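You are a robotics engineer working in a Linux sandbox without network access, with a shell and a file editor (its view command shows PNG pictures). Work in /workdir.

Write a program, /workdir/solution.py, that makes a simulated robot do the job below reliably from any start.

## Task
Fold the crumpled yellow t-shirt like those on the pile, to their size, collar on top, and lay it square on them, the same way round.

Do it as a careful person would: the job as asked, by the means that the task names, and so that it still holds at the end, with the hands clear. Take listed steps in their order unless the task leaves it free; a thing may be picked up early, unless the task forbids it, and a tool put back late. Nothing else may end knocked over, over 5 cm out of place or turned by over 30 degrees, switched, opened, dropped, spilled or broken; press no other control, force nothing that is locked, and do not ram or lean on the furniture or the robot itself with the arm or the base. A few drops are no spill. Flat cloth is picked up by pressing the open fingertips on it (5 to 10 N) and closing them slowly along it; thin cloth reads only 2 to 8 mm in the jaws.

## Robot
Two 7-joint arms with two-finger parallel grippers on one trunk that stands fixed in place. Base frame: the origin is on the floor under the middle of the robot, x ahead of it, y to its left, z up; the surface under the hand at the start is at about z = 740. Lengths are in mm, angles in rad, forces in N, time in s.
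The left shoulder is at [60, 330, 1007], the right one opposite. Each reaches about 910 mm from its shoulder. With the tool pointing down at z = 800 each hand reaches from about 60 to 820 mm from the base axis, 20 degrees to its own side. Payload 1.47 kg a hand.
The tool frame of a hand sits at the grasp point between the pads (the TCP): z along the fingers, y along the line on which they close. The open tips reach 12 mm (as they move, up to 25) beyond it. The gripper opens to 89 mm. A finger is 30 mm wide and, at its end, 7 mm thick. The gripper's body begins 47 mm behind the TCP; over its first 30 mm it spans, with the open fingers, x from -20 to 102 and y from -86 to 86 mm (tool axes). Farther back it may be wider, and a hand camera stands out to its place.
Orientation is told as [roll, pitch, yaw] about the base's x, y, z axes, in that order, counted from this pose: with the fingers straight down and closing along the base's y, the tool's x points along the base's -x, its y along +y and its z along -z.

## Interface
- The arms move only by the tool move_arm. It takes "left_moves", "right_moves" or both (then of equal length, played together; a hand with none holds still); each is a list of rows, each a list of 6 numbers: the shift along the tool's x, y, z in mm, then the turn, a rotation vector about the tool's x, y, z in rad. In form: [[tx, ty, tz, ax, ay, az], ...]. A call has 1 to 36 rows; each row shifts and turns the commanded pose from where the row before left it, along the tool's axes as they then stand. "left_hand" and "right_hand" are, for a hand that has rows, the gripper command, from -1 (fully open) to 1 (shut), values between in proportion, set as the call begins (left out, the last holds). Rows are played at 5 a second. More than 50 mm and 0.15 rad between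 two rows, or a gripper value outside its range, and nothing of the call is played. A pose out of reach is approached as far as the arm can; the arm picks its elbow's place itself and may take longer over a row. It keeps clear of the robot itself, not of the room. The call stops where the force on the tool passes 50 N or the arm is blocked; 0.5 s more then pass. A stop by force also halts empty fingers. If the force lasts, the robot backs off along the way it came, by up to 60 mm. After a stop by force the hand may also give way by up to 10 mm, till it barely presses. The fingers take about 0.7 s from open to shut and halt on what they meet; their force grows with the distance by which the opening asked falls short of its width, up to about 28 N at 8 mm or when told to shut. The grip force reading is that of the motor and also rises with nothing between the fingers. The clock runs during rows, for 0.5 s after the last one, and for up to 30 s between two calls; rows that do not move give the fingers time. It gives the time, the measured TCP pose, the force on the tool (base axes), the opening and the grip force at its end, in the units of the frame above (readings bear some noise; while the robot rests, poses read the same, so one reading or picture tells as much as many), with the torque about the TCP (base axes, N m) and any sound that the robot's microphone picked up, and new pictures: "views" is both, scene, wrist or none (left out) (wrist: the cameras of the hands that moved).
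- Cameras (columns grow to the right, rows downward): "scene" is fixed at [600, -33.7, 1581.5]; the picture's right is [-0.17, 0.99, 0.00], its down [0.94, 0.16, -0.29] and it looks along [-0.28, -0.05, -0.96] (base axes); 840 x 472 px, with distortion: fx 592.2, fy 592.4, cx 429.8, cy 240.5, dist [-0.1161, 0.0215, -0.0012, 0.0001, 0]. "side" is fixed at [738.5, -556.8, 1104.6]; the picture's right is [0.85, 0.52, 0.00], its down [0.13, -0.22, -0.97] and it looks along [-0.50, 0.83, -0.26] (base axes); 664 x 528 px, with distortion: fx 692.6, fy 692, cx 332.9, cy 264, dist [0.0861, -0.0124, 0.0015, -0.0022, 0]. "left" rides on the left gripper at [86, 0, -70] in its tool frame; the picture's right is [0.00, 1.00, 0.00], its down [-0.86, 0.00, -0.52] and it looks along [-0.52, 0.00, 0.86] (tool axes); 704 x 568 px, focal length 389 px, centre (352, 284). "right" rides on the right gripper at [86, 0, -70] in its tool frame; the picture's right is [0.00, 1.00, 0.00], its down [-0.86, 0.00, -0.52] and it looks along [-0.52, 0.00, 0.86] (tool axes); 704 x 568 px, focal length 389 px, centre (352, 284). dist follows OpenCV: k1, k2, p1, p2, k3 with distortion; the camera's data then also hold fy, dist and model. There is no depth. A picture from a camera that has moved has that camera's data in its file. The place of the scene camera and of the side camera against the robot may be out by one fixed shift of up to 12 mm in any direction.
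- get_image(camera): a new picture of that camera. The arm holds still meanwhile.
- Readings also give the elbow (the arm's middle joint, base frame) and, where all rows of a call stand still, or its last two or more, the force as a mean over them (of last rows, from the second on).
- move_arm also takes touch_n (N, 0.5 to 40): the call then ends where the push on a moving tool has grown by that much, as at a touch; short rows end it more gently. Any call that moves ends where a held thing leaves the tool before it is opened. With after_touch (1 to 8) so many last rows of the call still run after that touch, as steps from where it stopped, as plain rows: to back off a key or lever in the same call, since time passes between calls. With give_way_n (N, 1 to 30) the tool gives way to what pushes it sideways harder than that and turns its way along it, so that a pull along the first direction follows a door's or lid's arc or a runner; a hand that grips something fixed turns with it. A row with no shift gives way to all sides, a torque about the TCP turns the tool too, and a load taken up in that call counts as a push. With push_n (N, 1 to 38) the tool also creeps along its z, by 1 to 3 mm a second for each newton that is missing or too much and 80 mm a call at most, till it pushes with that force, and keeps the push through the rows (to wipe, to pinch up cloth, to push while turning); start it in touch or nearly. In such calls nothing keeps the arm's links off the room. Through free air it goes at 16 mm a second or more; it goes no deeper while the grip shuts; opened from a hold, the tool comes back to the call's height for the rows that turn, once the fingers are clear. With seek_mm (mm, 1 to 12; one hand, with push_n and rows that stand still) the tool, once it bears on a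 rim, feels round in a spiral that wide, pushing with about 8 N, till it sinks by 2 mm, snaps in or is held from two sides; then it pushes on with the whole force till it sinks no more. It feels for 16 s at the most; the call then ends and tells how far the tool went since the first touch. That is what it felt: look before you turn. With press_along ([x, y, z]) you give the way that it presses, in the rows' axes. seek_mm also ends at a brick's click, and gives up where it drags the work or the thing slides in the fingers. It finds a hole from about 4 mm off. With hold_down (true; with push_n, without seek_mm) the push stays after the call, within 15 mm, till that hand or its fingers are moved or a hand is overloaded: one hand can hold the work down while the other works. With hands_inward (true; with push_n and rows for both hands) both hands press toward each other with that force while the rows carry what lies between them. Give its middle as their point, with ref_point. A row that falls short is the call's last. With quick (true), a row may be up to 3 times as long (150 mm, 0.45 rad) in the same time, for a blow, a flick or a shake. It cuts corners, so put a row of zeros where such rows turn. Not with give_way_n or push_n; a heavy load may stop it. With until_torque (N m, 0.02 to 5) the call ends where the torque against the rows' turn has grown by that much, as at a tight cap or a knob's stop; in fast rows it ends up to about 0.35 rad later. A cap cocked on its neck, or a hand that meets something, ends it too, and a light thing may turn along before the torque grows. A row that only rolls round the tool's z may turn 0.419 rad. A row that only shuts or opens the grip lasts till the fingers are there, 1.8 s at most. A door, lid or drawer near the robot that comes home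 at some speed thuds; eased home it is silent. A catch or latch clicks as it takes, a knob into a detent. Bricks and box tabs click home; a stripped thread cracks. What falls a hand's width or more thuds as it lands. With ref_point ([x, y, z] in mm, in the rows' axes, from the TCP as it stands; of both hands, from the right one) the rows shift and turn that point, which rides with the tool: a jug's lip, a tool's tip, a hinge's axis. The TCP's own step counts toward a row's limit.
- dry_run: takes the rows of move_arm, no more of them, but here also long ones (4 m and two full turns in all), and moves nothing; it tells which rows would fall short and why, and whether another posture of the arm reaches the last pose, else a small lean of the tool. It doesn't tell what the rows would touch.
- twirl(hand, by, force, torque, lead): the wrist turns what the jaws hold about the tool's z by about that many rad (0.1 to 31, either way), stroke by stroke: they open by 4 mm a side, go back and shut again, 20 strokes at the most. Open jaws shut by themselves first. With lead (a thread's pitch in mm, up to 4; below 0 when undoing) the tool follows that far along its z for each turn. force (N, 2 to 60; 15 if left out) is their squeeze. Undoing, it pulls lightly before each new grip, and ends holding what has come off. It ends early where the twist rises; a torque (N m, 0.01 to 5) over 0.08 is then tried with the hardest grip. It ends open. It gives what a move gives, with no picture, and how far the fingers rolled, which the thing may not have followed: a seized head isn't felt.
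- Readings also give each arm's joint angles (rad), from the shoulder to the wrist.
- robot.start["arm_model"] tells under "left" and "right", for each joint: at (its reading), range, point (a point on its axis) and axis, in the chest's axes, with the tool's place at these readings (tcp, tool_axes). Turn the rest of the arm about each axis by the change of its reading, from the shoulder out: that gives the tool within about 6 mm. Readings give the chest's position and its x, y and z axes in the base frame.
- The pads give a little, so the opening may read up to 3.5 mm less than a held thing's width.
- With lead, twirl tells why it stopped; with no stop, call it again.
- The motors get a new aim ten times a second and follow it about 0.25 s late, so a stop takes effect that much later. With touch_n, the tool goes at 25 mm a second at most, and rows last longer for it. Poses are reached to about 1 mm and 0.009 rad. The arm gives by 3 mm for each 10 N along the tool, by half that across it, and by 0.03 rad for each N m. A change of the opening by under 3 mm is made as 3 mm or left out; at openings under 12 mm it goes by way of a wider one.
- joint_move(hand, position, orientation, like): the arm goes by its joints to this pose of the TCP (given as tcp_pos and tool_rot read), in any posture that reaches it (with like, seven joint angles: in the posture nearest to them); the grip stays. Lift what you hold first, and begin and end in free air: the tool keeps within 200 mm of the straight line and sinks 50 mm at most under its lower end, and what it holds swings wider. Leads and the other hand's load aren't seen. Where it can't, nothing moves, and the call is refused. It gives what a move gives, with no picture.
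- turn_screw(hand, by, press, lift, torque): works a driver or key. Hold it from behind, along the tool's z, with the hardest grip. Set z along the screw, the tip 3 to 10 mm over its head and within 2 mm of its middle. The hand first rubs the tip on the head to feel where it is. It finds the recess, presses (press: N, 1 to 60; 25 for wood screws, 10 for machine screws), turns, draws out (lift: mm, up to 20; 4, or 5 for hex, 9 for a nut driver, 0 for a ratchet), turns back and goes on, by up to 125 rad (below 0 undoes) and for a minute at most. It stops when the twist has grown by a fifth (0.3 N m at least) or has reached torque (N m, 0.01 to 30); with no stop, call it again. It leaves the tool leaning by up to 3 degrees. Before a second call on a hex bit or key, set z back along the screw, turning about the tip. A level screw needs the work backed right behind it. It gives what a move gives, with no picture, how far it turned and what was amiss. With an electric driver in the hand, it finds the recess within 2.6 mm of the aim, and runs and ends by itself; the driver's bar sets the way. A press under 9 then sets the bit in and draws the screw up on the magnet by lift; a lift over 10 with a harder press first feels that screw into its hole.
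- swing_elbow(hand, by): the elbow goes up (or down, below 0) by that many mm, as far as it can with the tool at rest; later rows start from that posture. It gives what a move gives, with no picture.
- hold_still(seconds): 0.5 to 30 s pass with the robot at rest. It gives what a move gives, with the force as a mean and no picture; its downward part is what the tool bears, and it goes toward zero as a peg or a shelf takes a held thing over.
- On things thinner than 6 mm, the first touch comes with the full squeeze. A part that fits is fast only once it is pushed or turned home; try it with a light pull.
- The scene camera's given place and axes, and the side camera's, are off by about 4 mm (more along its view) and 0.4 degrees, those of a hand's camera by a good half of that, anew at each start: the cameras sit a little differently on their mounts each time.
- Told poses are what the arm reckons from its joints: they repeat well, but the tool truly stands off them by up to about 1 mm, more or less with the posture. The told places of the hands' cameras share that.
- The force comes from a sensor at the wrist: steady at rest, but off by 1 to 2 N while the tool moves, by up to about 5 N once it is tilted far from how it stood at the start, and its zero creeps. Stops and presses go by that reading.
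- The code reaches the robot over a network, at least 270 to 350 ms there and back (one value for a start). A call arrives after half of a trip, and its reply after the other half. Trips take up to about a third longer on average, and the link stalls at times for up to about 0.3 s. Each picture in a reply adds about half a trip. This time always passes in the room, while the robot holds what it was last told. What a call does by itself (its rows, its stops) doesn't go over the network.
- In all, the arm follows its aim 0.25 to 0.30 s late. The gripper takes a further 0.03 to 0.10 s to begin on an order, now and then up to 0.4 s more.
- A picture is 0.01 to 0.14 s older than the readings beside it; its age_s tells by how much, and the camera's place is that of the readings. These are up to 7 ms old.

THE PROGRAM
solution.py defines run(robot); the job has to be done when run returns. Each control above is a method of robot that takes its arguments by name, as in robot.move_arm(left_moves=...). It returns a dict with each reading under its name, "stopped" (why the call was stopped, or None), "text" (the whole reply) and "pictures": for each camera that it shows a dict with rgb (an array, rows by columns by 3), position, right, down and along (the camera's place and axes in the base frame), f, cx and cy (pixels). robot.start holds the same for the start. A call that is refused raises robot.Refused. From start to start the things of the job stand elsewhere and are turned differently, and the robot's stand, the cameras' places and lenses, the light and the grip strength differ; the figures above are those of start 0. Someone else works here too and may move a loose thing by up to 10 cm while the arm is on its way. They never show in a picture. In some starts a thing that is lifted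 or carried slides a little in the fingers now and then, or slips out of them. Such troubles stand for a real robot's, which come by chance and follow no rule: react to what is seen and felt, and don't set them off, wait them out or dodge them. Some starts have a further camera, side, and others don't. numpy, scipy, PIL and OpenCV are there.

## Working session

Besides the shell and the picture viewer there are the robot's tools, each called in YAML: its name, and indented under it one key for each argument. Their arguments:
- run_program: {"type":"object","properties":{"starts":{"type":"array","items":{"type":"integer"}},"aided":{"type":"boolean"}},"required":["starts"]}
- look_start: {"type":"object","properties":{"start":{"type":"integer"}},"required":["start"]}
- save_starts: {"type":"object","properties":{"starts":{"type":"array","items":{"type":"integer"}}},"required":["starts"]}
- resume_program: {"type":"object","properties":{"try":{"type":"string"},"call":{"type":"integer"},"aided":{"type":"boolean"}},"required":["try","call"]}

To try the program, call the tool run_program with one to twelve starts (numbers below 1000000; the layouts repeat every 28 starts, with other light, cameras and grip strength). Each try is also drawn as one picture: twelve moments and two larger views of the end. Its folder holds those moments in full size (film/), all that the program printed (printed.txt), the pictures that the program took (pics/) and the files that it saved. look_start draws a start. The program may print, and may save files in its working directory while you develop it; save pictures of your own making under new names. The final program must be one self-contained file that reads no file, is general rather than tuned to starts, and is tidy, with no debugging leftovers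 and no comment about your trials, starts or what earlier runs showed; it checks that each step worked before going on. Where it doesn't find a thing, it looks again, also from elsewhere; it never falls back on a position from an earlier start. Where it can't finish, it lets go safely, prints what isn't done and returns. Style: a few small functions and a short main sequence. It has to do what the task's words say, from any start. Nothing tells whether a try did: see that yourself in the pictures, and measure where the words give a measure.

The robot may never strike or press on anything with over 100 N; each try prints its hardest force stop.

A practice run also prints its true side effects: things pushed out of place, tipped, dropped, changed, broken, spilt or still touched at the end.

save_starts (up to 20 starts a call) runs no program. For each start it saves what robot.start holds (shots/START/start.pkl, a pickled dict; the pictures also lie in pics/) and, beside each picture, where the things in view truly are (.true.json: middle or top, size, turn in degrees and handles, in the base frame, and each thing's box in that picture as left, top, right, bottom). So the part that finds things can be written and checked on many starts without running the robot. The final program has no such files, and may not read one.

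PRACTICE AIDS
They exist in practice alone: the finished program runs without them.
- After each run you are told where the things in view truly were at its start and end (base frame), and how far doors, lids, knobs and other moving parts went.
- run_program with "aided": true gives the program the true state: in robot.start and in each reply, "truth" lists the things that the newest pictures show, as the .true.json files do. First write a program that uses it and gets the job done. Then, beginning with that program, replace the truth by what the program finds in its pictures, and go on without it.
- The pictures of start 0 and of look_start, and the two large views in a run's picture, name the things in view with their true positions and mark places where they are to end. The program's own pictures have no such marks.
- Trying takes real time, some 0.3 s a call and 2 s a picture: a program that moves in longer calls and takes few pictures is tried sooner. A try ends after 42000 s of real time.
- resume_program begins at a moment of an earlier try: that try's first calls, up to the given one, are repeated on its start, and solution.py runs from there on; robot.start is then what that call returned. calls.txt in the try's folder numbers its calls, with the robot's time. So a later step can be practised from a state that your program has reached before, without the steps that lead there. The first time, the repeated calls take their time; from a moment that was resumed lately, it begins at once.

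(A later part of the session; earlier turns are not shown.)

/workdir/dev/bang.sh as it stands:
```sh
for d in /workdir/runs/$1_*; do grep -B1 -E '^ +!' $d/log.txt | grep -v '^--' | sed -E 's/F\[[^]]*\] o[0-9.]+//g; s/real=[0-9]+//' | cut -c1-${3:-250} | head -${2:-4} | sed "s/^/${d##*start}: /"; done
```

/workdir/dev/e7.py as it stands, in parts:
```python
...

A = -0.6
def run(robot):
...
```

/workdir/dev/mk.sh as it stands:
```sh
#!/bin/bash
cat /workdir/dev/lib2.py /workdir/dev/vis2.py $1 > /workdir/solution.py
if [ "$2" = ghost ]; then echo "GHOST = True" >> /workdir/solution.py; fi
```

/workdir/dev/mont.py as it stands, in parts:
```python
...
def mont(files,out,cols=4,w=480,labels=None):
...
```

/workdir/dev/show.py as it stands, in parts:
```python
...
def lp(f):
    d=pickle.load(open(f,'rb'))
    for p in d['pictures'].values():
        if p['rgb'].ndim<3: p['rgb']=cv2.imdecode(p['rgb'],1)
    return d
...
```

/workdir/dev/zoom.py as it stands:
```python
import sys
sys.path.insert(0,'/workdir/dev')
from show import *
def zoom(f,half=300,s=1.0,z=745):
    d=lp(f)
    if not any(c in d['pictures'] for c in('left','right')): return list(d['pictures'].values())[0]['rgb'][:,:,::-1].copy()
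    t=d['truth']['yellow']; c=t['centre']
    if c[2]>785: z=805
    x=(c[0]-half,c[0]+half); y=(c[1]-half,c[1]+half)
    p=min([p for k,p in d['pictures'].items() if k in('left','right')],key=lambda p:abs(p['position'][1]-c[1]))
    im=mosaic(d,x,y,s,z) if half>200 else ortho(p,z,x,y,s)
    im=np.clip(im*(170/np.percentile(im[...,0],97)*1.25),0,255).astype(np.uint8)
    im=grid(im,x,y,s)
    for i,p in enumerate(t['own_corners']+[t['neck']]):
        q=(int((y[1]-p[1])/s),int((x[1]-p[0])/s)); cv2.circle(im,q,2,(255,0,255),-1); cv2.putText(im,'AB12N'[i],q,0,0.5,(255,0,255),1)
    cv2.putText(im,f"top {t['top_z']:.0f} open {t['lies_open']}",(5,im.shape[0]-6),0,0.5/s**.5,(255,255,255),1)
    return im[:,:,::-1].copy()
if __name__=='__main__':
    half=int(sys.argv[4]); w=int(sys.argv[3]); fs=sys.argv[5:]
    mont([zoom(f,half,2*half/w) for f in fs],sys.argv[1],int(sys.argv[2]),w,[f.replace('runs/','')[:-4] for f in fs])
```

run_program:
  starts: [0,1,2,17]
  aided: true

```text
start 0: the program ran to its end; ended at 164 s after 46 calls; force stops 0; side effects: none; picture: runs/013_start0/film.png
truly, at the start (base frame, mm): yellow t-shirt middle [562.0, -3.0, 766.0], its own corners (two of the hem, then the upper outer ends) [[510.0, -34.0, 746.0], [530.0, 16.0, 742.0], [576.0, -35.0, 741.0], [540.0, 141.0, 747.0]], the middle of its top edge [596.0, 40.0, 742.0], 20% lying open
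truly, at the end (base frame, mm): yellow t-shirt middle [562.0, -3.0, 766.0], its own corners (two of the hem, then the upper outer ends) [[510.0, -34.0, 746.0], [530.0, 16.0, 742.0], [576.0, -35.0, 741.0], [540.0, 141.0, 747.0]], the middle of its top edge [596.0, 40.0, 742.0], 20% lying open

start 1: the program ran to its end; ended at 167 s after 44 calls; force stops 0; side effects: none; picture: runs/013_start1/film.png
truly, at the start (base frame, mm): yellow t-shirt middle [471.0, 67.0, 766.0], its own corners (two of the hem, then the upper outer ends) [[419.0, 37.0, 746.0], [439.0, 87.0, 742.0], [485.0, 35.0, 741.0], [450.0, 211.0, 747.0]], the middle of its top edge [506.0, 110.0, 742.0], 20% lying open; folded teal t-shirt middle [491.0, -338.0, 771.0], turned -89.0 degrees; folded grey t-shirt middle [489.0, -346.0, 750.0], turned -91.0 degrees
truly, at the end (base frame, mm): yellow t-shirt middle [471.0, 67.0, 766.0], its own corners (two of the hem, then the upper outer ends) [[419.0, 37.0, 746.0], [439.0, 87.0, 742.0], [485.0, 35.0, 741.0], [450.0, 211.0, 747.0]], the middle of its top edge [506.0, 110.0, 742.0], 20% lying open

start 2: the program ran to its end; ended at 172 s after 47 calls; force stops 0; side effects: none; picture: runs/013_start2/film.png
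truly, at the start (base frame, mm): yellow t-shirt middle [632.0, 141.0, 766.0], its own corners (two of the hem, then the upper outer ends) [[574.0, 125.0, 746.0], [606.0, 168.0, 742.0], [638.0, 107.0, 741.0], [648.0, 287.0, 747.0]], the middle of its top edge [676.0, 175.0, 742.0], 21% lying open; folded teal t-shirt middle [541.0, -338.0, 771.0], turned -89.0 degrees; folded grey t-shirt middle [539.0, -346.0, 750.0], turned -91.0 degrees
truly, at the end (base frame, mm): yellow t-shirt middle [632.0, 141.0, 766.0], its own corners (two of the hem, then the upper outer ends) [[574.0, 125.0, 746.0], [606.0, 168.0, 742.0], [638.0, 107.0, 741.0], [648.0, 287.0, 747.0]], the middle of its top edge [676.0, 175.0, 742.0], 21% lying open

start 17: the program ran to its end; ended at 166 s after 46 calls; force stops 0; side effects: none; picture: runs/013_start17/film.png
truly, at the start (base frame, mm): yellow t-shirt middle [553.0, 94.0, 766.0], its own corners (two of the hem, then the upper outer ends) [[509.0, 54.0, 746.0], [518.0, 107.0, 742.0], [574.0, 66.0, 741.0], [503.0, 231.0, 747.0]], the middle of its top edge [578.0, 144.0, 742.0], 20% lying open; folded teal t-shirt middle [441.0, -388.0, 771.0], turned -89.0 degrees; folded grey t-shirt middle [439.0, -396.0, 750.0], turned -91.0 degrees
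truly, at the end (base frame, mm): yellow t-shirt middle [553.0, 94.0, 766.0], its own corners (two of the hem, then the upper outer ends) [[509.0, 54.0, 746.0], [518.0, 107.0, 742.0], [574.0, 66.0, 741.0], [503.0, 231.0, 747.0]], the middle of its top edge [578.0, 144.0, 742.0], 20% lying open
```

```bash
cd /workdir; dev/bang.sh 013 6 300
```

```text
17: [23] fold over t=84.4  | l [491, 167, 959] [-0.87, -0.0, 0.0]  J[-0.283, -0.047, 0.634, 2.033, 0.028, 1.148, -0.536] | r [765, 1, 885] [-0.87, 0.55, 0.21]  J[0.75, 1.094, -0.414, 0.745, -0.185, 1.089, 1.599]
17:       ! left hand out of reach, approached as far as the arm can: row 15 (row 15: the arm would meet the other arm; short by 18.0 mm and 0.0 rad)
17: [25] up t=87.4  | l [491, 167, 964] [-0.87, -0.0, 0.0]  J[-0.283, -0.051, 0.634, 2.025, 0.031, 1.161, -0.538] | r [744, 14, 921] [-0.87, 0.55, 0.24]  J[0.822, 0.96, -0.431, 0.895, -0.208, 1.063, 1.634]
17:       ! left hand out of reach, approached as far as the arm can: row 1 (row 1: the arm would meet the other arm; short by 41.0 mm and 0.0 rad)
```

```bash
cd /workdir; sed -i 's/^A = -0.6/A = -0.72/' dev/e7.py; dev/mk.sh dev/e7.py
```

```text
(no output)
```

run_program:
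  starts: [0,1,2,5,6,8,11,12,16,17,19,24]
  aided: true

```text
start 0: the program ran to its end; ended at 130 s after 40 calls; force stops 0; side effects: none; picture: runs/014_start0/film.png
truly, at the start (base frame, mm): yellow t-shirt middle [562.0, -3.0, 766.0], its own corners (two of the hem, then the upper outer ends) [[510.0, -34.0, 746.0], [530.0, 16.0, 742.0], [576.0, -35.0, 741.0], [540.0, 141.0, 747.0]], the middle of its top edge [596.0, 40.0, 742.0], 20% lying open
truly, at the end (base frame, mm): yellow t-shirt middle [559.0, -1.0, 749.0], its own corners (two of the hem, then the upper outer ends) [[504.0, 194.0, 742.0], [304.0, 9.0, 742.0], [489.0, -165.0, 741.0], [672.0, 55.0, 772.0]], the middle of its top edge [687.0, -111.0, 744.0], 71% lying open

start 1: the program ran to its end; ended at 106 s after 33 calls; force stops 0; side effects: child tee is still touched; picture: runs/014_start1/film.png
truly, at the start (base frame, mm): yellow t-shirt middle [471.0, 67.0, 766.0], its own corners (two of the hem, then the upper outer ends) [[419.0, 37.0, 746.0], [439.0, 87.0, 742.0], [485.0, 35.0, 741.0], [450.0, 211.0, 747.0]], the middle of its top edge [506.0, 110.0, 742.0], 20% lying open; folded teal t-shirt middle [491.0, -338.0, 771.0], turned -89.0 degrees; folded grey t-shirt middle [489.0, -346.0, 750.0], turned -91.0 degrees
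truly, at the end (base frame, mm): yellow t-shirt middle [556.0, 110.0, 746.0], its own corners (two of the hem, then the upper outer ends) [[856.0, 58.0, 754.0], [622.0, -181.0, 755.0], [373.0, 19.0, 741.0], [627.0, 270.0, 741.0]], the middle of its top edge [400.0, 271.0, 742.0], 86% lying open

start 2: the program ran to its end; ended at 133 s after 40 calls; force stops 0; side effects: none; picture: runs/014_start2/film.png
truly, at the start (base frame, mm): yellow t-shirt middle [632.0, 141.0, 766.0], its own corners (two of the hem, then the upper outer ends) [[574.0, 125.0, 746.0], [606.0, 168.0, 742.0], [638.0, 107.0, 741.0], [648.0, 287.0, 747.0]], the middle of its top edge [676.0, 175.0, 742.0], 21% lying open; folded teal t-shirt middle [541.0, -338.0, 771.0], turned -89.0 degrees; folded grey t-shirt middle [539.0, -346.0, 750.0], turned -91.0 degrees
truly, at the end (base frame, mm): yellow t-shirt middle [608.0, 107.0, 747.0], its own corners (two of the hem, then the upper outer ends) [[567.0, 338.0, 742.0], [340.0, 137.0, 744.0], [579.0, -140.0, 746.0], [760.0, 225.0, 743.0]], the middle of its top edge [753.0, -5.0, 745.0], 76% lying open

start 5: the program ran to its end; ended at 116 s after 34 calls; force stops 0; side effects: child tee is still touched; picture: runs/014_start5/film.png
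truly, at the start (base frame, mm): yellow t-shirt middle [496.0, 166.0, 766.0], its own corners (two of the hem, then the upper outer ends) [[440.0, 145.0, 746.0], [469.0, 191.0, 742.0], [505.0, 132.0, 741.0], [501.0, 312.0, 747.0]], the middle of its top edge [538.0, 202.0, 742.0], 20% lying open; folded teal t-shirt middle [491.0, -338.0, 771.0], turned -89.0 degrees; folded grey t-shirt middle [489.0, -346.0, 750.0], turned -91.0 degrees
truly, at the end (base frame, mm): yellow t-shirt middle [553.0, 102.0, 745.0], its own corners (two of the hem, then the upper outer ends) [[850.0, 75.0, 758.0], [629.0, -177.0, 751.0], [382.0, 0.0, 741.0], [596.0, 274.0, 740.0]], the middle of its top edge [389.0, 256.0, 742.0], 88% lying open

start 6: the program ran to its end; ended at 108 s after 35 calls; force stops 0; side effects: child tee is still touched; picture: runs/014_start6/film.png
truly, at the start (base frame, mm): yellow t-shirt middle [533.0, 54.0, 766.0], its own corners (two of the hem, then the upper outer ends) [[479.0, 29.0, 746.0], [504.0, 77.0, 742.0], [544.0, 21.0, 741.0], [526.0, 200.0, 747.0]], the middle of its top edge [572.0, 94.0, 742.0], 21% lying open; folded teal t-shirt middle [541.0, -338.0, 771.0], turned -89.0 degrees; folded grey t-shirt middle [539.0, -346.0, 750.0], turned -91.0 degrees
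truly, at the end (base frame, mm): yellow t-shirt middle [594.0, 95.0, 746.0], its own corners (two of the hem, then the upper outer ends) [[870.0, 80.0, 752.0], [665.0, -174.0, 756.0], [396.0, -12.0, 741.0], [663.0, 271.0, 741.0]], the middle of its top edge [428.0, 243.0, 742.0], 84% lying open

start 8: the program ran to its end; ended at 83 s after 24 calls; force stops 0; side effects: child tee is still touched; picture: runs/014_start8/film.png
truly, at the start (base frame, mm): yellow t-shirt middle [483.0, -25.0, 766.0], its own corners (two of the hem, then the upper outer ends) [[427.0, -44.0, 746.0], [456.0, 0.0, 742.0], [491.0, -59.0, 741.0], [492.0, 120.0, 747.0]], the middle of its top edge [526.0, 10.0, 742.0], 20% lying open; folded teal t-shirt middle [491.0, -438.0, 771.0], turned -89.0 degrees; folded grey t-shirt middle [489.0, -446.0, 750.0], turned -91.0 degrees
truly, at the end (base frame, mm): yellow t-shirt middle [572.0, -20.0, 746.0], its own corners (two of the hem, then the upper outer ends) [[350.0, 120.0, 742.0], [381.0, -204.0, 741.0], [664.0, -259.0, 742.0], [685.0, 259.0, 749.0]], the middle of its top edge [596.0, -2.0, 742.0], 72% lying open; folded teal t-shirt middle [491.0, -438.0, 771.0], turned -89.0 degrees; folded grey t-shirt middle [489.0, -446.0, 750.0], turned -91.0 degrees

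start 11: the program ran to its end; ended at 109 s after 34 calls; force stops 0; side effects: child tee is still touched; picture: runs/014_start11/film.png
truly, at the start (base frame, mm): yellow t-shirt middle [583.0, -15.0, 766.0], its own corners (two of the hem, then the upper outer ends) [[525.0, -28.0, 746.0], [559.0, 13.0, 742.0], [588.0, -49.0, 741.0], [606.0, 130.0, 747.0]], the middle of its top edge [629.0, 17.0, 742.0], 20% lying open; folded teal t-shirt middle [491.0, -438.0, 771.0], turned -89.0 degrees; folded grey t-shirt middle [489.0, -446.0, 750.0], turned -91.0 degrees
truly, at the end (base frame, mm): yellow t-shirt middle [540.0, 0.0, 746.0], its own corners (two of the hem, then the upper outer ends) [[822.0, -36.0, 751.0], [614.0, -267.0, 750.0], [356.0, -107.0, 741.0], [608.0, 185.0, 741.0]], the middle of its top edge [372.0, 147.0, 742.0], 86% lying open

start 12: the program ran to its end; ended at 219 s after 73 calls; force stops 0; side effects: none; picture: runs/014_start12/film.png
truly, at the start (base frame, mm): yellow t-shirt middle [484.0, 50.0, 766.0], its own corners (two of the hem, then the upper outer ends) [[433.0, 19.0, 746.0], [452.0, 69.0, 742.0], [499.0, 18.0, 741.0], [461.0, 194.0, 747.0]], the middle of its top edge [518.0, 94.0, 742.0], 20% lying open; folded teal t-shirt middle [441.0, -338.0, 771.0], turned -89.0 degrees
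truly, at the end (base frame, mm): yellow t-shirt middle [403.0, -337.0, 797.0], its own corners (two of the hem, then the upper outer ends) [[507.0, -285.0, 785.0], [485.0, -434.0, 789.0], [407.0, -352.0, 786.0], [404.0, -328.0, 787.0]], the middle of its top edge [546.0, -323.0, 783.0], 28% lying open

start 16: the program ran to its end; ended at 107 s after 35 calls; force stops 0; side effects: child tee is still touched; picture: runs/014_start16/film.png
truly, at the start (base frame, mm): yellow t-shirt middle [561.0, 4.0, 766.0], its own corners (two of the hem, then the upper outer ends) [[502.0, -1.0, 746.0], [541.0, 35.0, 742.0], [560.0, -31.0, 741.0], [604.0, 144.0, 747.0]], the middle of its top edge [611.0, 28.0, 742.0], 20% lying open; folded teal t-shirt middle [541.0, -388.0, 771.0], turned -89.0 degrees
truly, at the end (base frame, mm): yellow t-shirt middle [580.0, 65.0, 746.0], its own corners (two of the hem, then the upper outer ends) [[878.0, 22.0, 754.0], [649.0, -219.0, 755.0], [393.0, -32.0, 741.0], [672.0, 257.0, 745.0]], the middle of its top edge [423.0, 209.0, 747.0], 86% lying open

start 17: the program ran to its end; ended at 189 s after 64 calls; force stops 0; side effects: none; picture: runs/014_start17/film.png
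truly, at the start (base frame, mm): yellow t-shirt middle [553.0, 94.0, 766.0], its own corners (two of the hem, then the upper outer ends) [[509.0, 54.0, 746.0], [518.0, 107.0, 742.0], [574.0, 66.0, 741.0], [503.0, 231.0, 747.0]], the middle of its top edge [578.0, 144.0, 742.0], 20% lying open; folded teal t-shirt middle [441.0, -388.0, 771.0], turned -89.0 degrees; folded grey t-shirt middle [439.0, -396.0, 750.0], turned -91.0 degrees
truly, at the end (base frame, mm): yellow t-shirt middle [584.0, 64.0, 749.0], its own corners (two of the hem, then the upper outer ends) [[741.0, -46.0, 746.0], [726.0, -121.0, 759.0], [531.0, 144.0, 762.0], [610.0, 176.0, 741.0]], the middle of its top edge [409.0, 212.0, 742.0], 52% lying open; folded teal t-shirt middle [441.0, -388.0, 771.0], turned -89.0 degrees; folded grey t-shirt middle [439.0, -396.0, 750.0], turned -91.0 degrees

start 19: the program ran to its end; ended at 128 s after 41 calls; force stops 0; side effects: none; picture: runs/014_start19/film.png
truly, at the start (base frame, mm): yellow t-shirt middle [462.0, -10.0, 766.0], its own corners (two of the hem, then the upper outer ends) [[418.0, -50.0, 746.0], [427.0, 3.0, 742.0], [483.0, -38.0, 741.0], [412.0, 127.0, 747.0]], the middle of its top edge [487.0, 40.0, 742.0], 21% lying open; folded teal t-shirt middle [491.0, -438.0, 771.0], turned -89.0 degrees
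truly, at the end (base frame, mm): yellow t-shirt middle [554.0, -10.0, 748.0], its own corners (two of the hem, then the upper outer ends) [[494.0, 271.0, 749.0], [323.0, 23.0, 741.0], [517.0, -194.0, 741.0], [694.0, 104.0, 741.0]], the middle of its top edge [696.0, -121.0, 745.0], 76% lying open

start 24: the program ran to its end; ended at 223 s after 71 calls; force stops 0; side effects: none; picture: runs/014_start24/film.png
truly, at the start (base frame, mm): yellow t-shirt middle [508.0, 65.0, 766.0], its own corners (two of the hem, then the upper outer ends) [[448.0, 66.0, 746.0], [492.0, 98.0, 742.0], [503.0, 30.0, 741.0], [566.0, 199.0, 747.0]], the middle of its top edge [560.0, 83.0, 742.0], 20% lying open; folded teal t-shirt middle [441.0, -388.0, 771.0], turned -89.0 degrees; folded grey t-shirt middle [439.0, -396.0, 750.0], turned -91.0 degrees
truly, at the end (base frame, mm): yellow t-shirt middle [410.0, -385.0, 794.0], its own corners (two of the hem, then the upper outer ends) [[543.0, -349.0, 795.0], [534.0, -401.0, 797.0], [368.0, -465.0, 798.0], [380.0, -285.0, 745.0]], the middle of its top edge [528.0, -378.0, 799.0], 27% lying open
```

```bash
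cd /workdir; dev/bang.sh 014 4 170 | grep -v -E 'stretch t|as was asked'; python3 dev/zoom.py /tmp/a.png 6 320 340 runs/014_*/v*_laid.pkl runs/014_*/v*_back.pkl
```

```text
17: [54] fold over t=165.4  | l [781, 6, 792] [-2.36, -0.61, 0.17]  | r [652, -134, 781] [0.76, 0.32, 0.06] 
17:       ! right hand out of reach, approached as far as the arm can: row 3 (row 3: the arm would meet the other arm; short by 12.0 mm and 0.017 rad)
24: [36] up t=110.7  | l [525, 136, 768] [-0.73, -0.0, 0.5]  | r [746, -52, 768] [-0.71, 0.74, 0.51] 
24:       ! stopped in row 2 (left hand): the arm was blocked (arm near the other arm); the commanded pose is now the measured one
```

View /tmp/a.png

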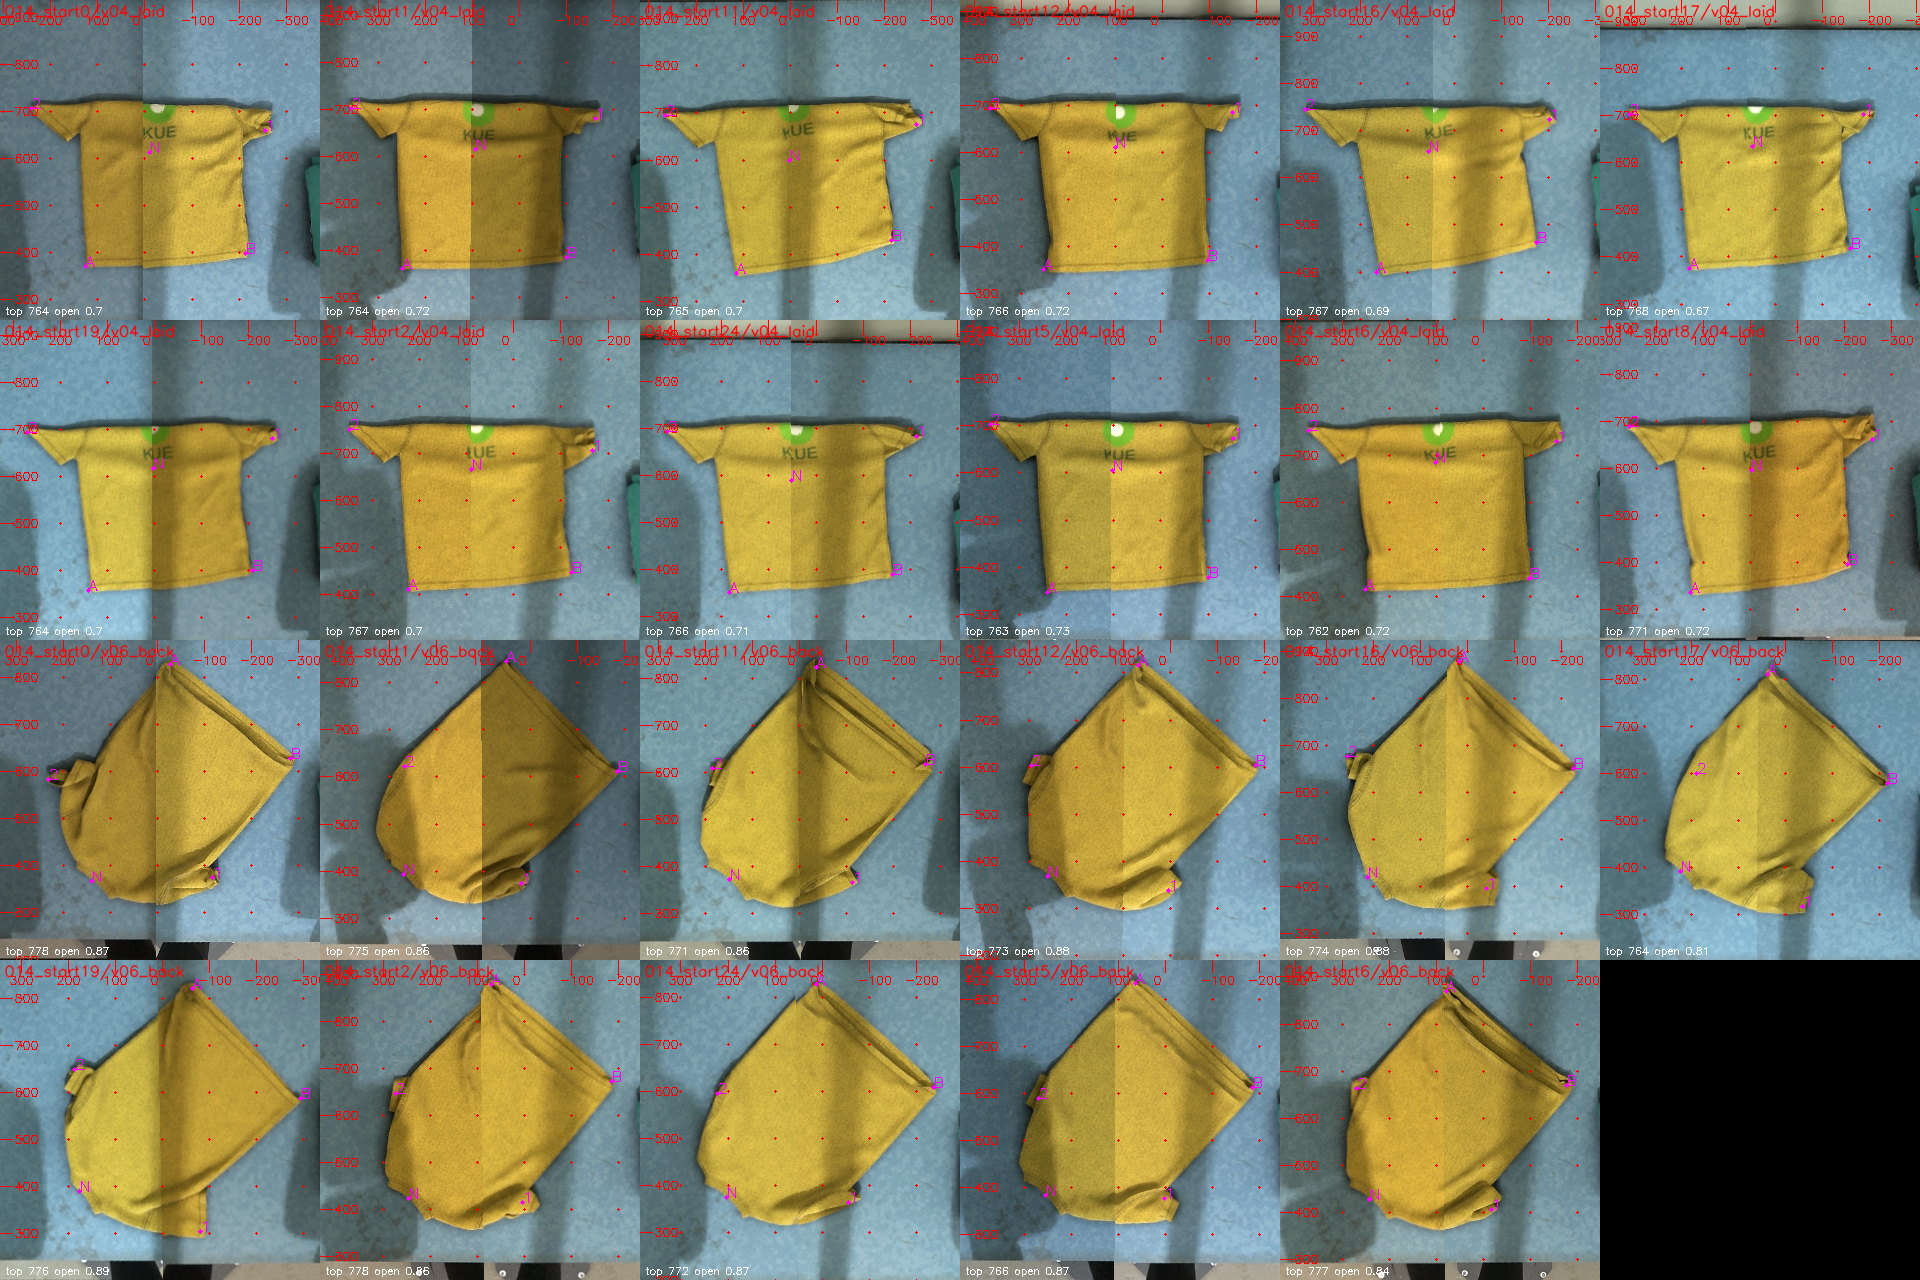

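```bash
cd /workdir; python3 dev/zoom.py /tmp/a.png 5 384 300 runs/014_*/v*_flat.pkl runs/014_start12/v*_{fold,packet,end}.pkl runs/014_start24/v*_{fold,packet,end}.pkl runs/014_start17/v*_{fold,packet}.pkl 2>&1 | tail -1;  for s in 1 5 6 8 11 16; do grep -E 'shut' runs/014_start$s/log.txt | tail -1 | cut -c1-170; done
```

```text
[33] shut t=105.6 real=1318 | l [607, 275, 749] [-0.79, 0.0, 0.01] F[-0.5, -0.7, 6.3] o4.5 | r [829, 57, 749] [-0.79, 0.55, 0.6] F[-1.5, -0.9, 6.1] o0.0
[34] shut t=116.1 real=1451 | l [585, 277, 748] [-0.77, 0.01, 0.0] F[-0.5, -0.7, 6.0] o3.2 | r [824, 52, 749] [-0.77, 0.61, 0.53] F[-2.1, 0.0, 7.1] o0.0
[35] shut t=108.2 real=1309 | l [549, 308, 744] [-2.27, 0.29, -0.0] F[-2.4, 2.1, 6.5] o0.0 | r [372, 98, 745] [0.87, 0.3, 0.0] F[0.1, -1.0, 5.5] o2.3
[24] shut t=82.9 real=1121 | l [352, 106, 742] [-1.47, -0.0, 0.0] F[0.5, 1.0, 6.1] o2.8 | r [384, -195, 743] [1.67, 0.0, -0.0] F[0.3, 0.1, 4.6] o0.0
[34] shut t=109.3 real=1357 | l [502, 214, 744] [-2.29, 0.3, 0.0] F[-1.6, 2.2, 5.7] o0.0 | r [320, 8, 745] [0.85, 0.3, 0.0] F[0.2, -1.8, 7.2] o2.0
[35] shut t=107.2 real=1357 | l [513, 250, 747] [-2.32, 0.3, 0.01] F[1.1, 0.1, 6.0] o0.8 | r [383, 109, 746] [0.83, 0.31, -0.01] F[-0.1, -1.2, 6.3] o3.6
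```

View /tmp/a.png

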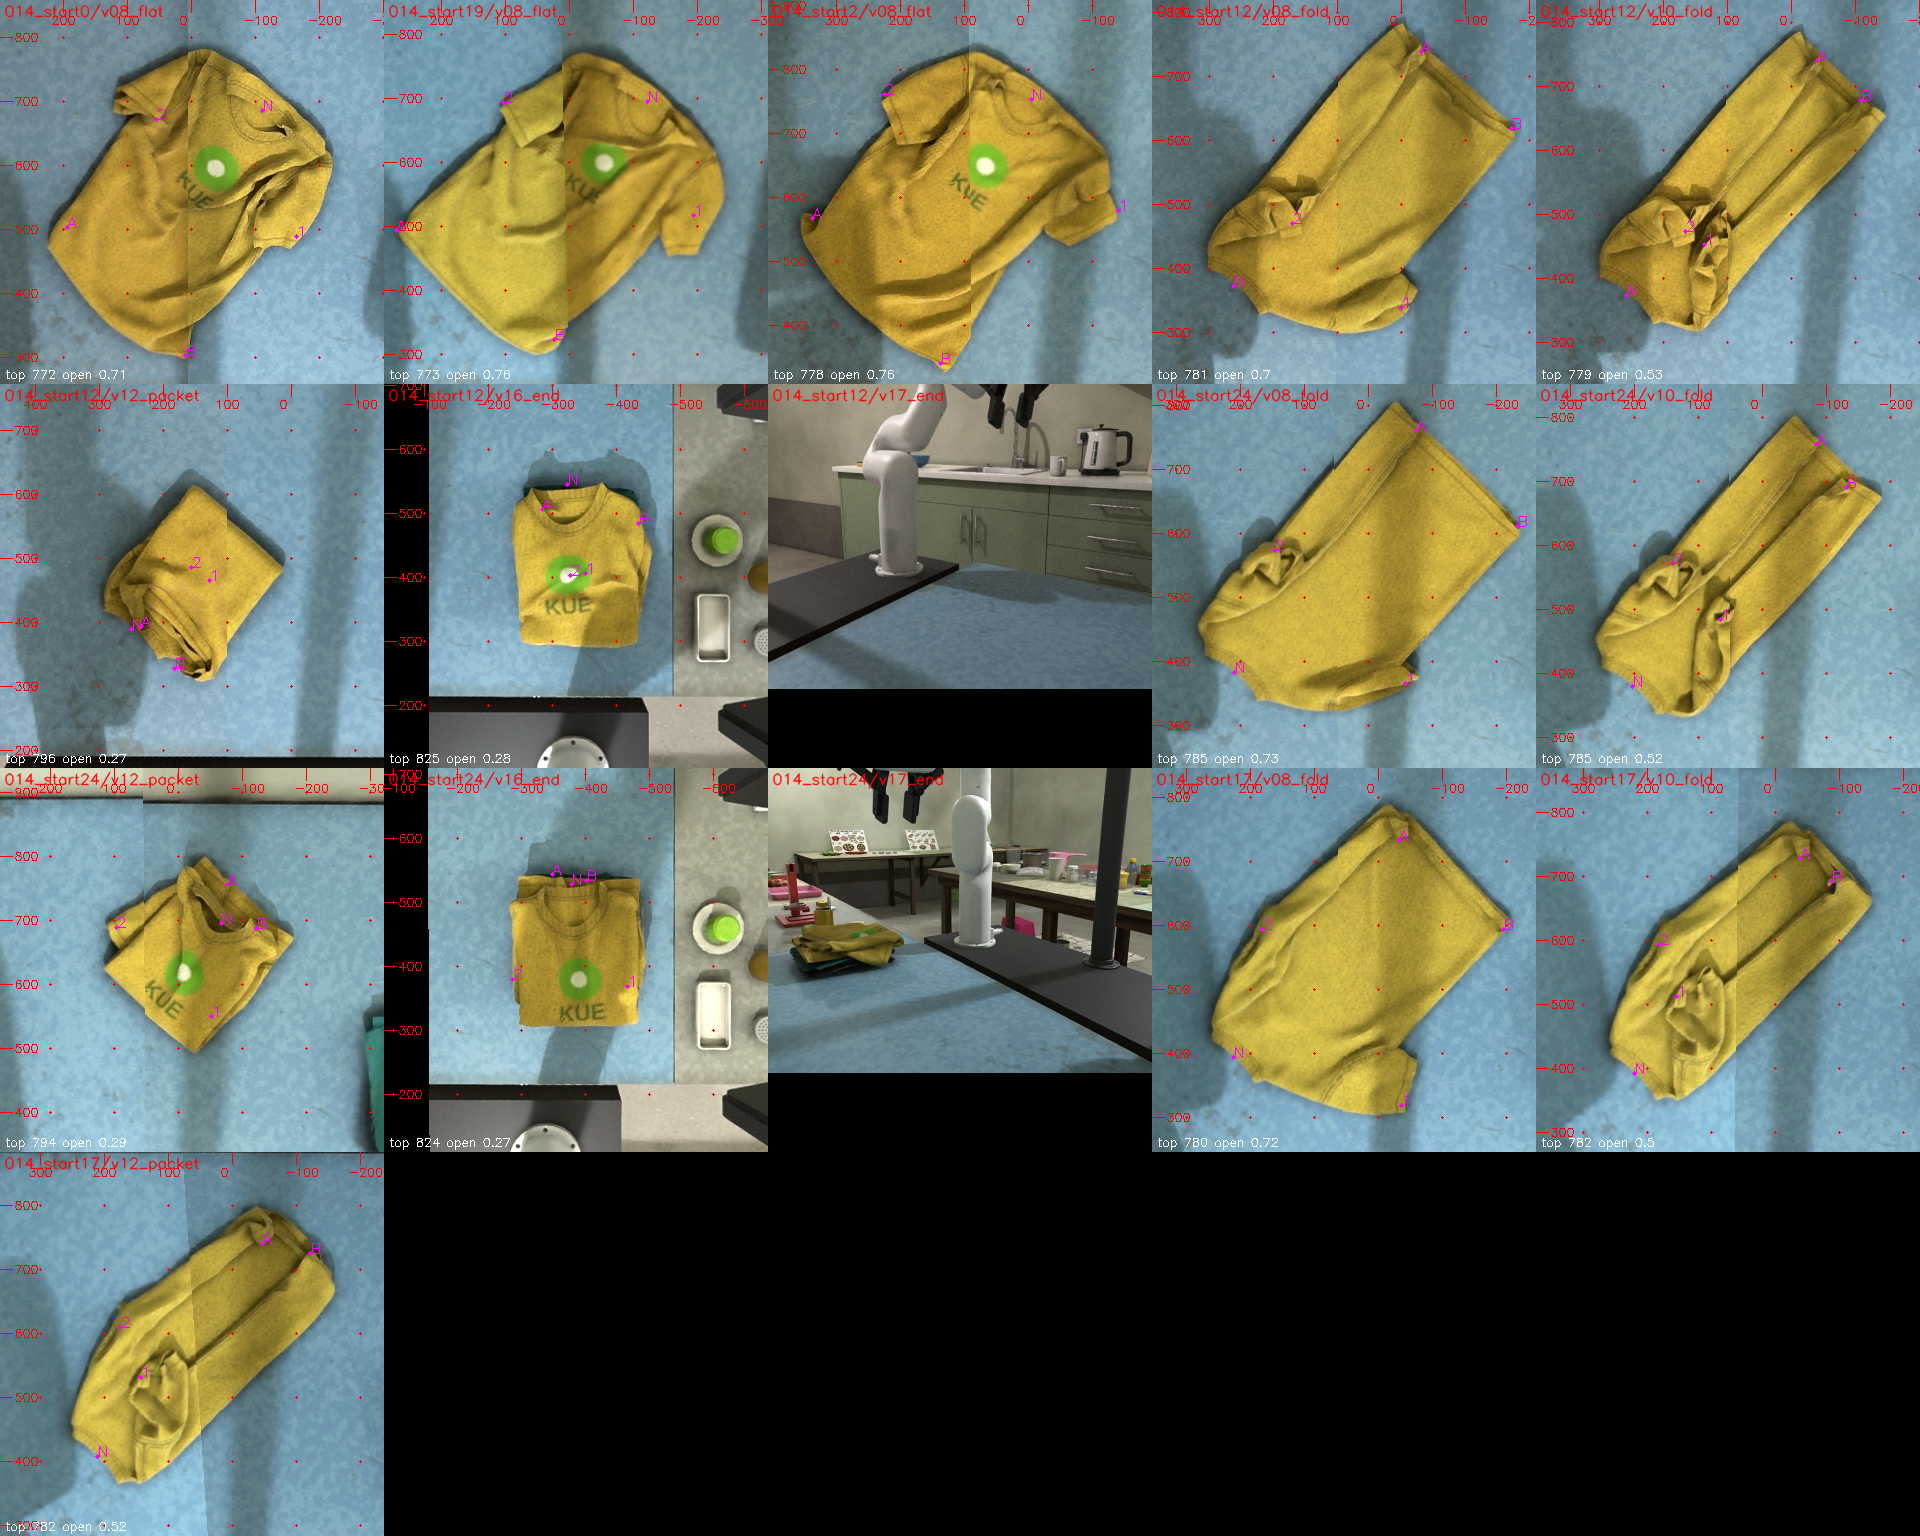

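```bash
cd /workdir
python3 - <<'E'
import sys; sys.path.insert(0,'dev')
from zoom import *
ims=[]
for s in (12,24):
    ims.append(zoom(f'runs/014_start{s}/v16_end.pkl',170,0.7))
for f in ['runs/014_start24/v17_end.pkl']:
    im=list(lp(f)['pictures'].values())[0]['rgb'][:,:,::-1]; ims.append(im[220:400,20:260].copy())
ims.append(zoom('runs/014_start12/v06_back.pkl',330,1.2))
for f in ['runs/014_start24/v05_hang.pkl','runs/014_start12/v05_hang.pkl','runs/014_start24/v14_carry.pkl','runs/014_start24/v15_carry2.pkl']: ims.append(zoom(f))
mont(ims,'/tmp/a.png',4,480)
E
grep -E '^(body|spine)' runs/014_start{12,24}/log.txt | cut -c1-100;  grep -E 'shut' runs/014_start{12,24}/log.txt | cut -c17-190 | sed -E 's/F\[[^]]*\]//g'
```

```text
runs/014_start12/log.txt:body [356.53655796 256.84187954   5.55077798] 5.763713 5.9133377
runs/014_start12/log.txt:body [356.13633019 245.78682424   5.58572544] 4.961382 5.289193
runs/014_start12/log.txt:body [733.06574345 -77.73810709   2.43410956] 5.119587 6.002765
runs/014_start12/log.txt:spine 264.64607455440637 -107.73869750614895 94.51873563091759
runs/014_start24/log.txt:body [367.46883888 206.12653964   5.56344929] 3.1815066 9.575901
runs/014_start24/log.txt:body [374.37615863 213.57917315   5.54731076] 2.6880212 7.589525
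runs/014_start24/log.txt:body [372.83033922 208.24261419   5.58031361] 1.5886477 7.946545
runs/014_start24/log.txt:spine 267.63328340969997 -104.78201069682878 94.62355762287226
/log.txt:[7] shut t=24.8 real=240 | l [452, 168, 742] [1.8, -0.0, -0.0]  o4.4
/log.txt:[15] shut t=47.0 real=604 | r [622, 79, 744] [1.17, 0.25, 0.0]  o4.8
/log.txt:[25] shut t=84.6 real=1121 | l [362, 222, 741] [-1.51, 0.0, 0.01]  o2.8 | r [379, -79, 742] [1.63, 0.0, -0.0]  o2.0
/log.txt:[36] shut t=118.5 real=1456 | l [593, 287, 745] [-0.83, -0.0, 0.0]  o4.4 | r [805, 66, 750] [-0.83, 0.45, 0.49]  o3.2
/log.txt:[44] shut t=141.1 real=1608 | l [334, 18, 743] [-0.58, -0.0, 0.0]  o2.8 | r [612, -164, 743] [-0.58, 0.0, 0.0]  o2.8
/log.txt:[52] shut t=161.9 real=1731 | l [764, 14, 751] [-2.29, -0.49, 0.14]  o2.4 | r [650, -124, 745] [0.85, 0.3, 0.01]  o4.0
/log.txt:[62] shut t=191.7 real=1917 | l [587, 158, 749] [-2.27, 0.61, -0.0]  o6.8 | r [484, 38, 747] [-2.13, -0.11, 0.0]  o7.2
/log.txt:[5] shut t=19.3 real=189 | l [552, 189, 743] [1.16, 0.0, -0.0]  o4.0
/log.txt:[13] shut t=43.6 real=592 | r [606, 24, 743] [0.64, 0.26, 0.0]  o4.5
/log.txt:[23] shut t=75.5 real=1020 | l [370, 161, 742] [-1.47, 0.01, 0.0]  o3.5 | r [395, -139, 742] [1.66, 0.0, 0.0]  o2.5
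/log.txt:[32] shut t=103.5 real=1311 | l [594, 212, 749] [-0.72, 0.0, 0.01]  o4.0 | r [817, 18, 748] [-0.72, 0.74, 0.36]  o1.5
/log.txt:[41] shut t=132.6 real=1597 | l [376, -47, 746] [-0.58, 0.0, 0.0]  o6.0 | r [611, -211, 743] [-0.6, 0.0, -0.01]  o4.0
/log.txt:[50] shut t=159.9 real=1792 | l [457, 248, 746] [-2.27, 0.3, 0.01]  o2.8 | r [348, 119, 746] [0.87, 0.3, -0.0]  o3.2
/log.txt:[60] shut t=194.8 real=2052 | l [623, 88, 751] [-2.27, 0.6, 0.0]  o8.0 | r [521, -31, 747] [-2.28, -0.1, 0.0]  o8.5
```

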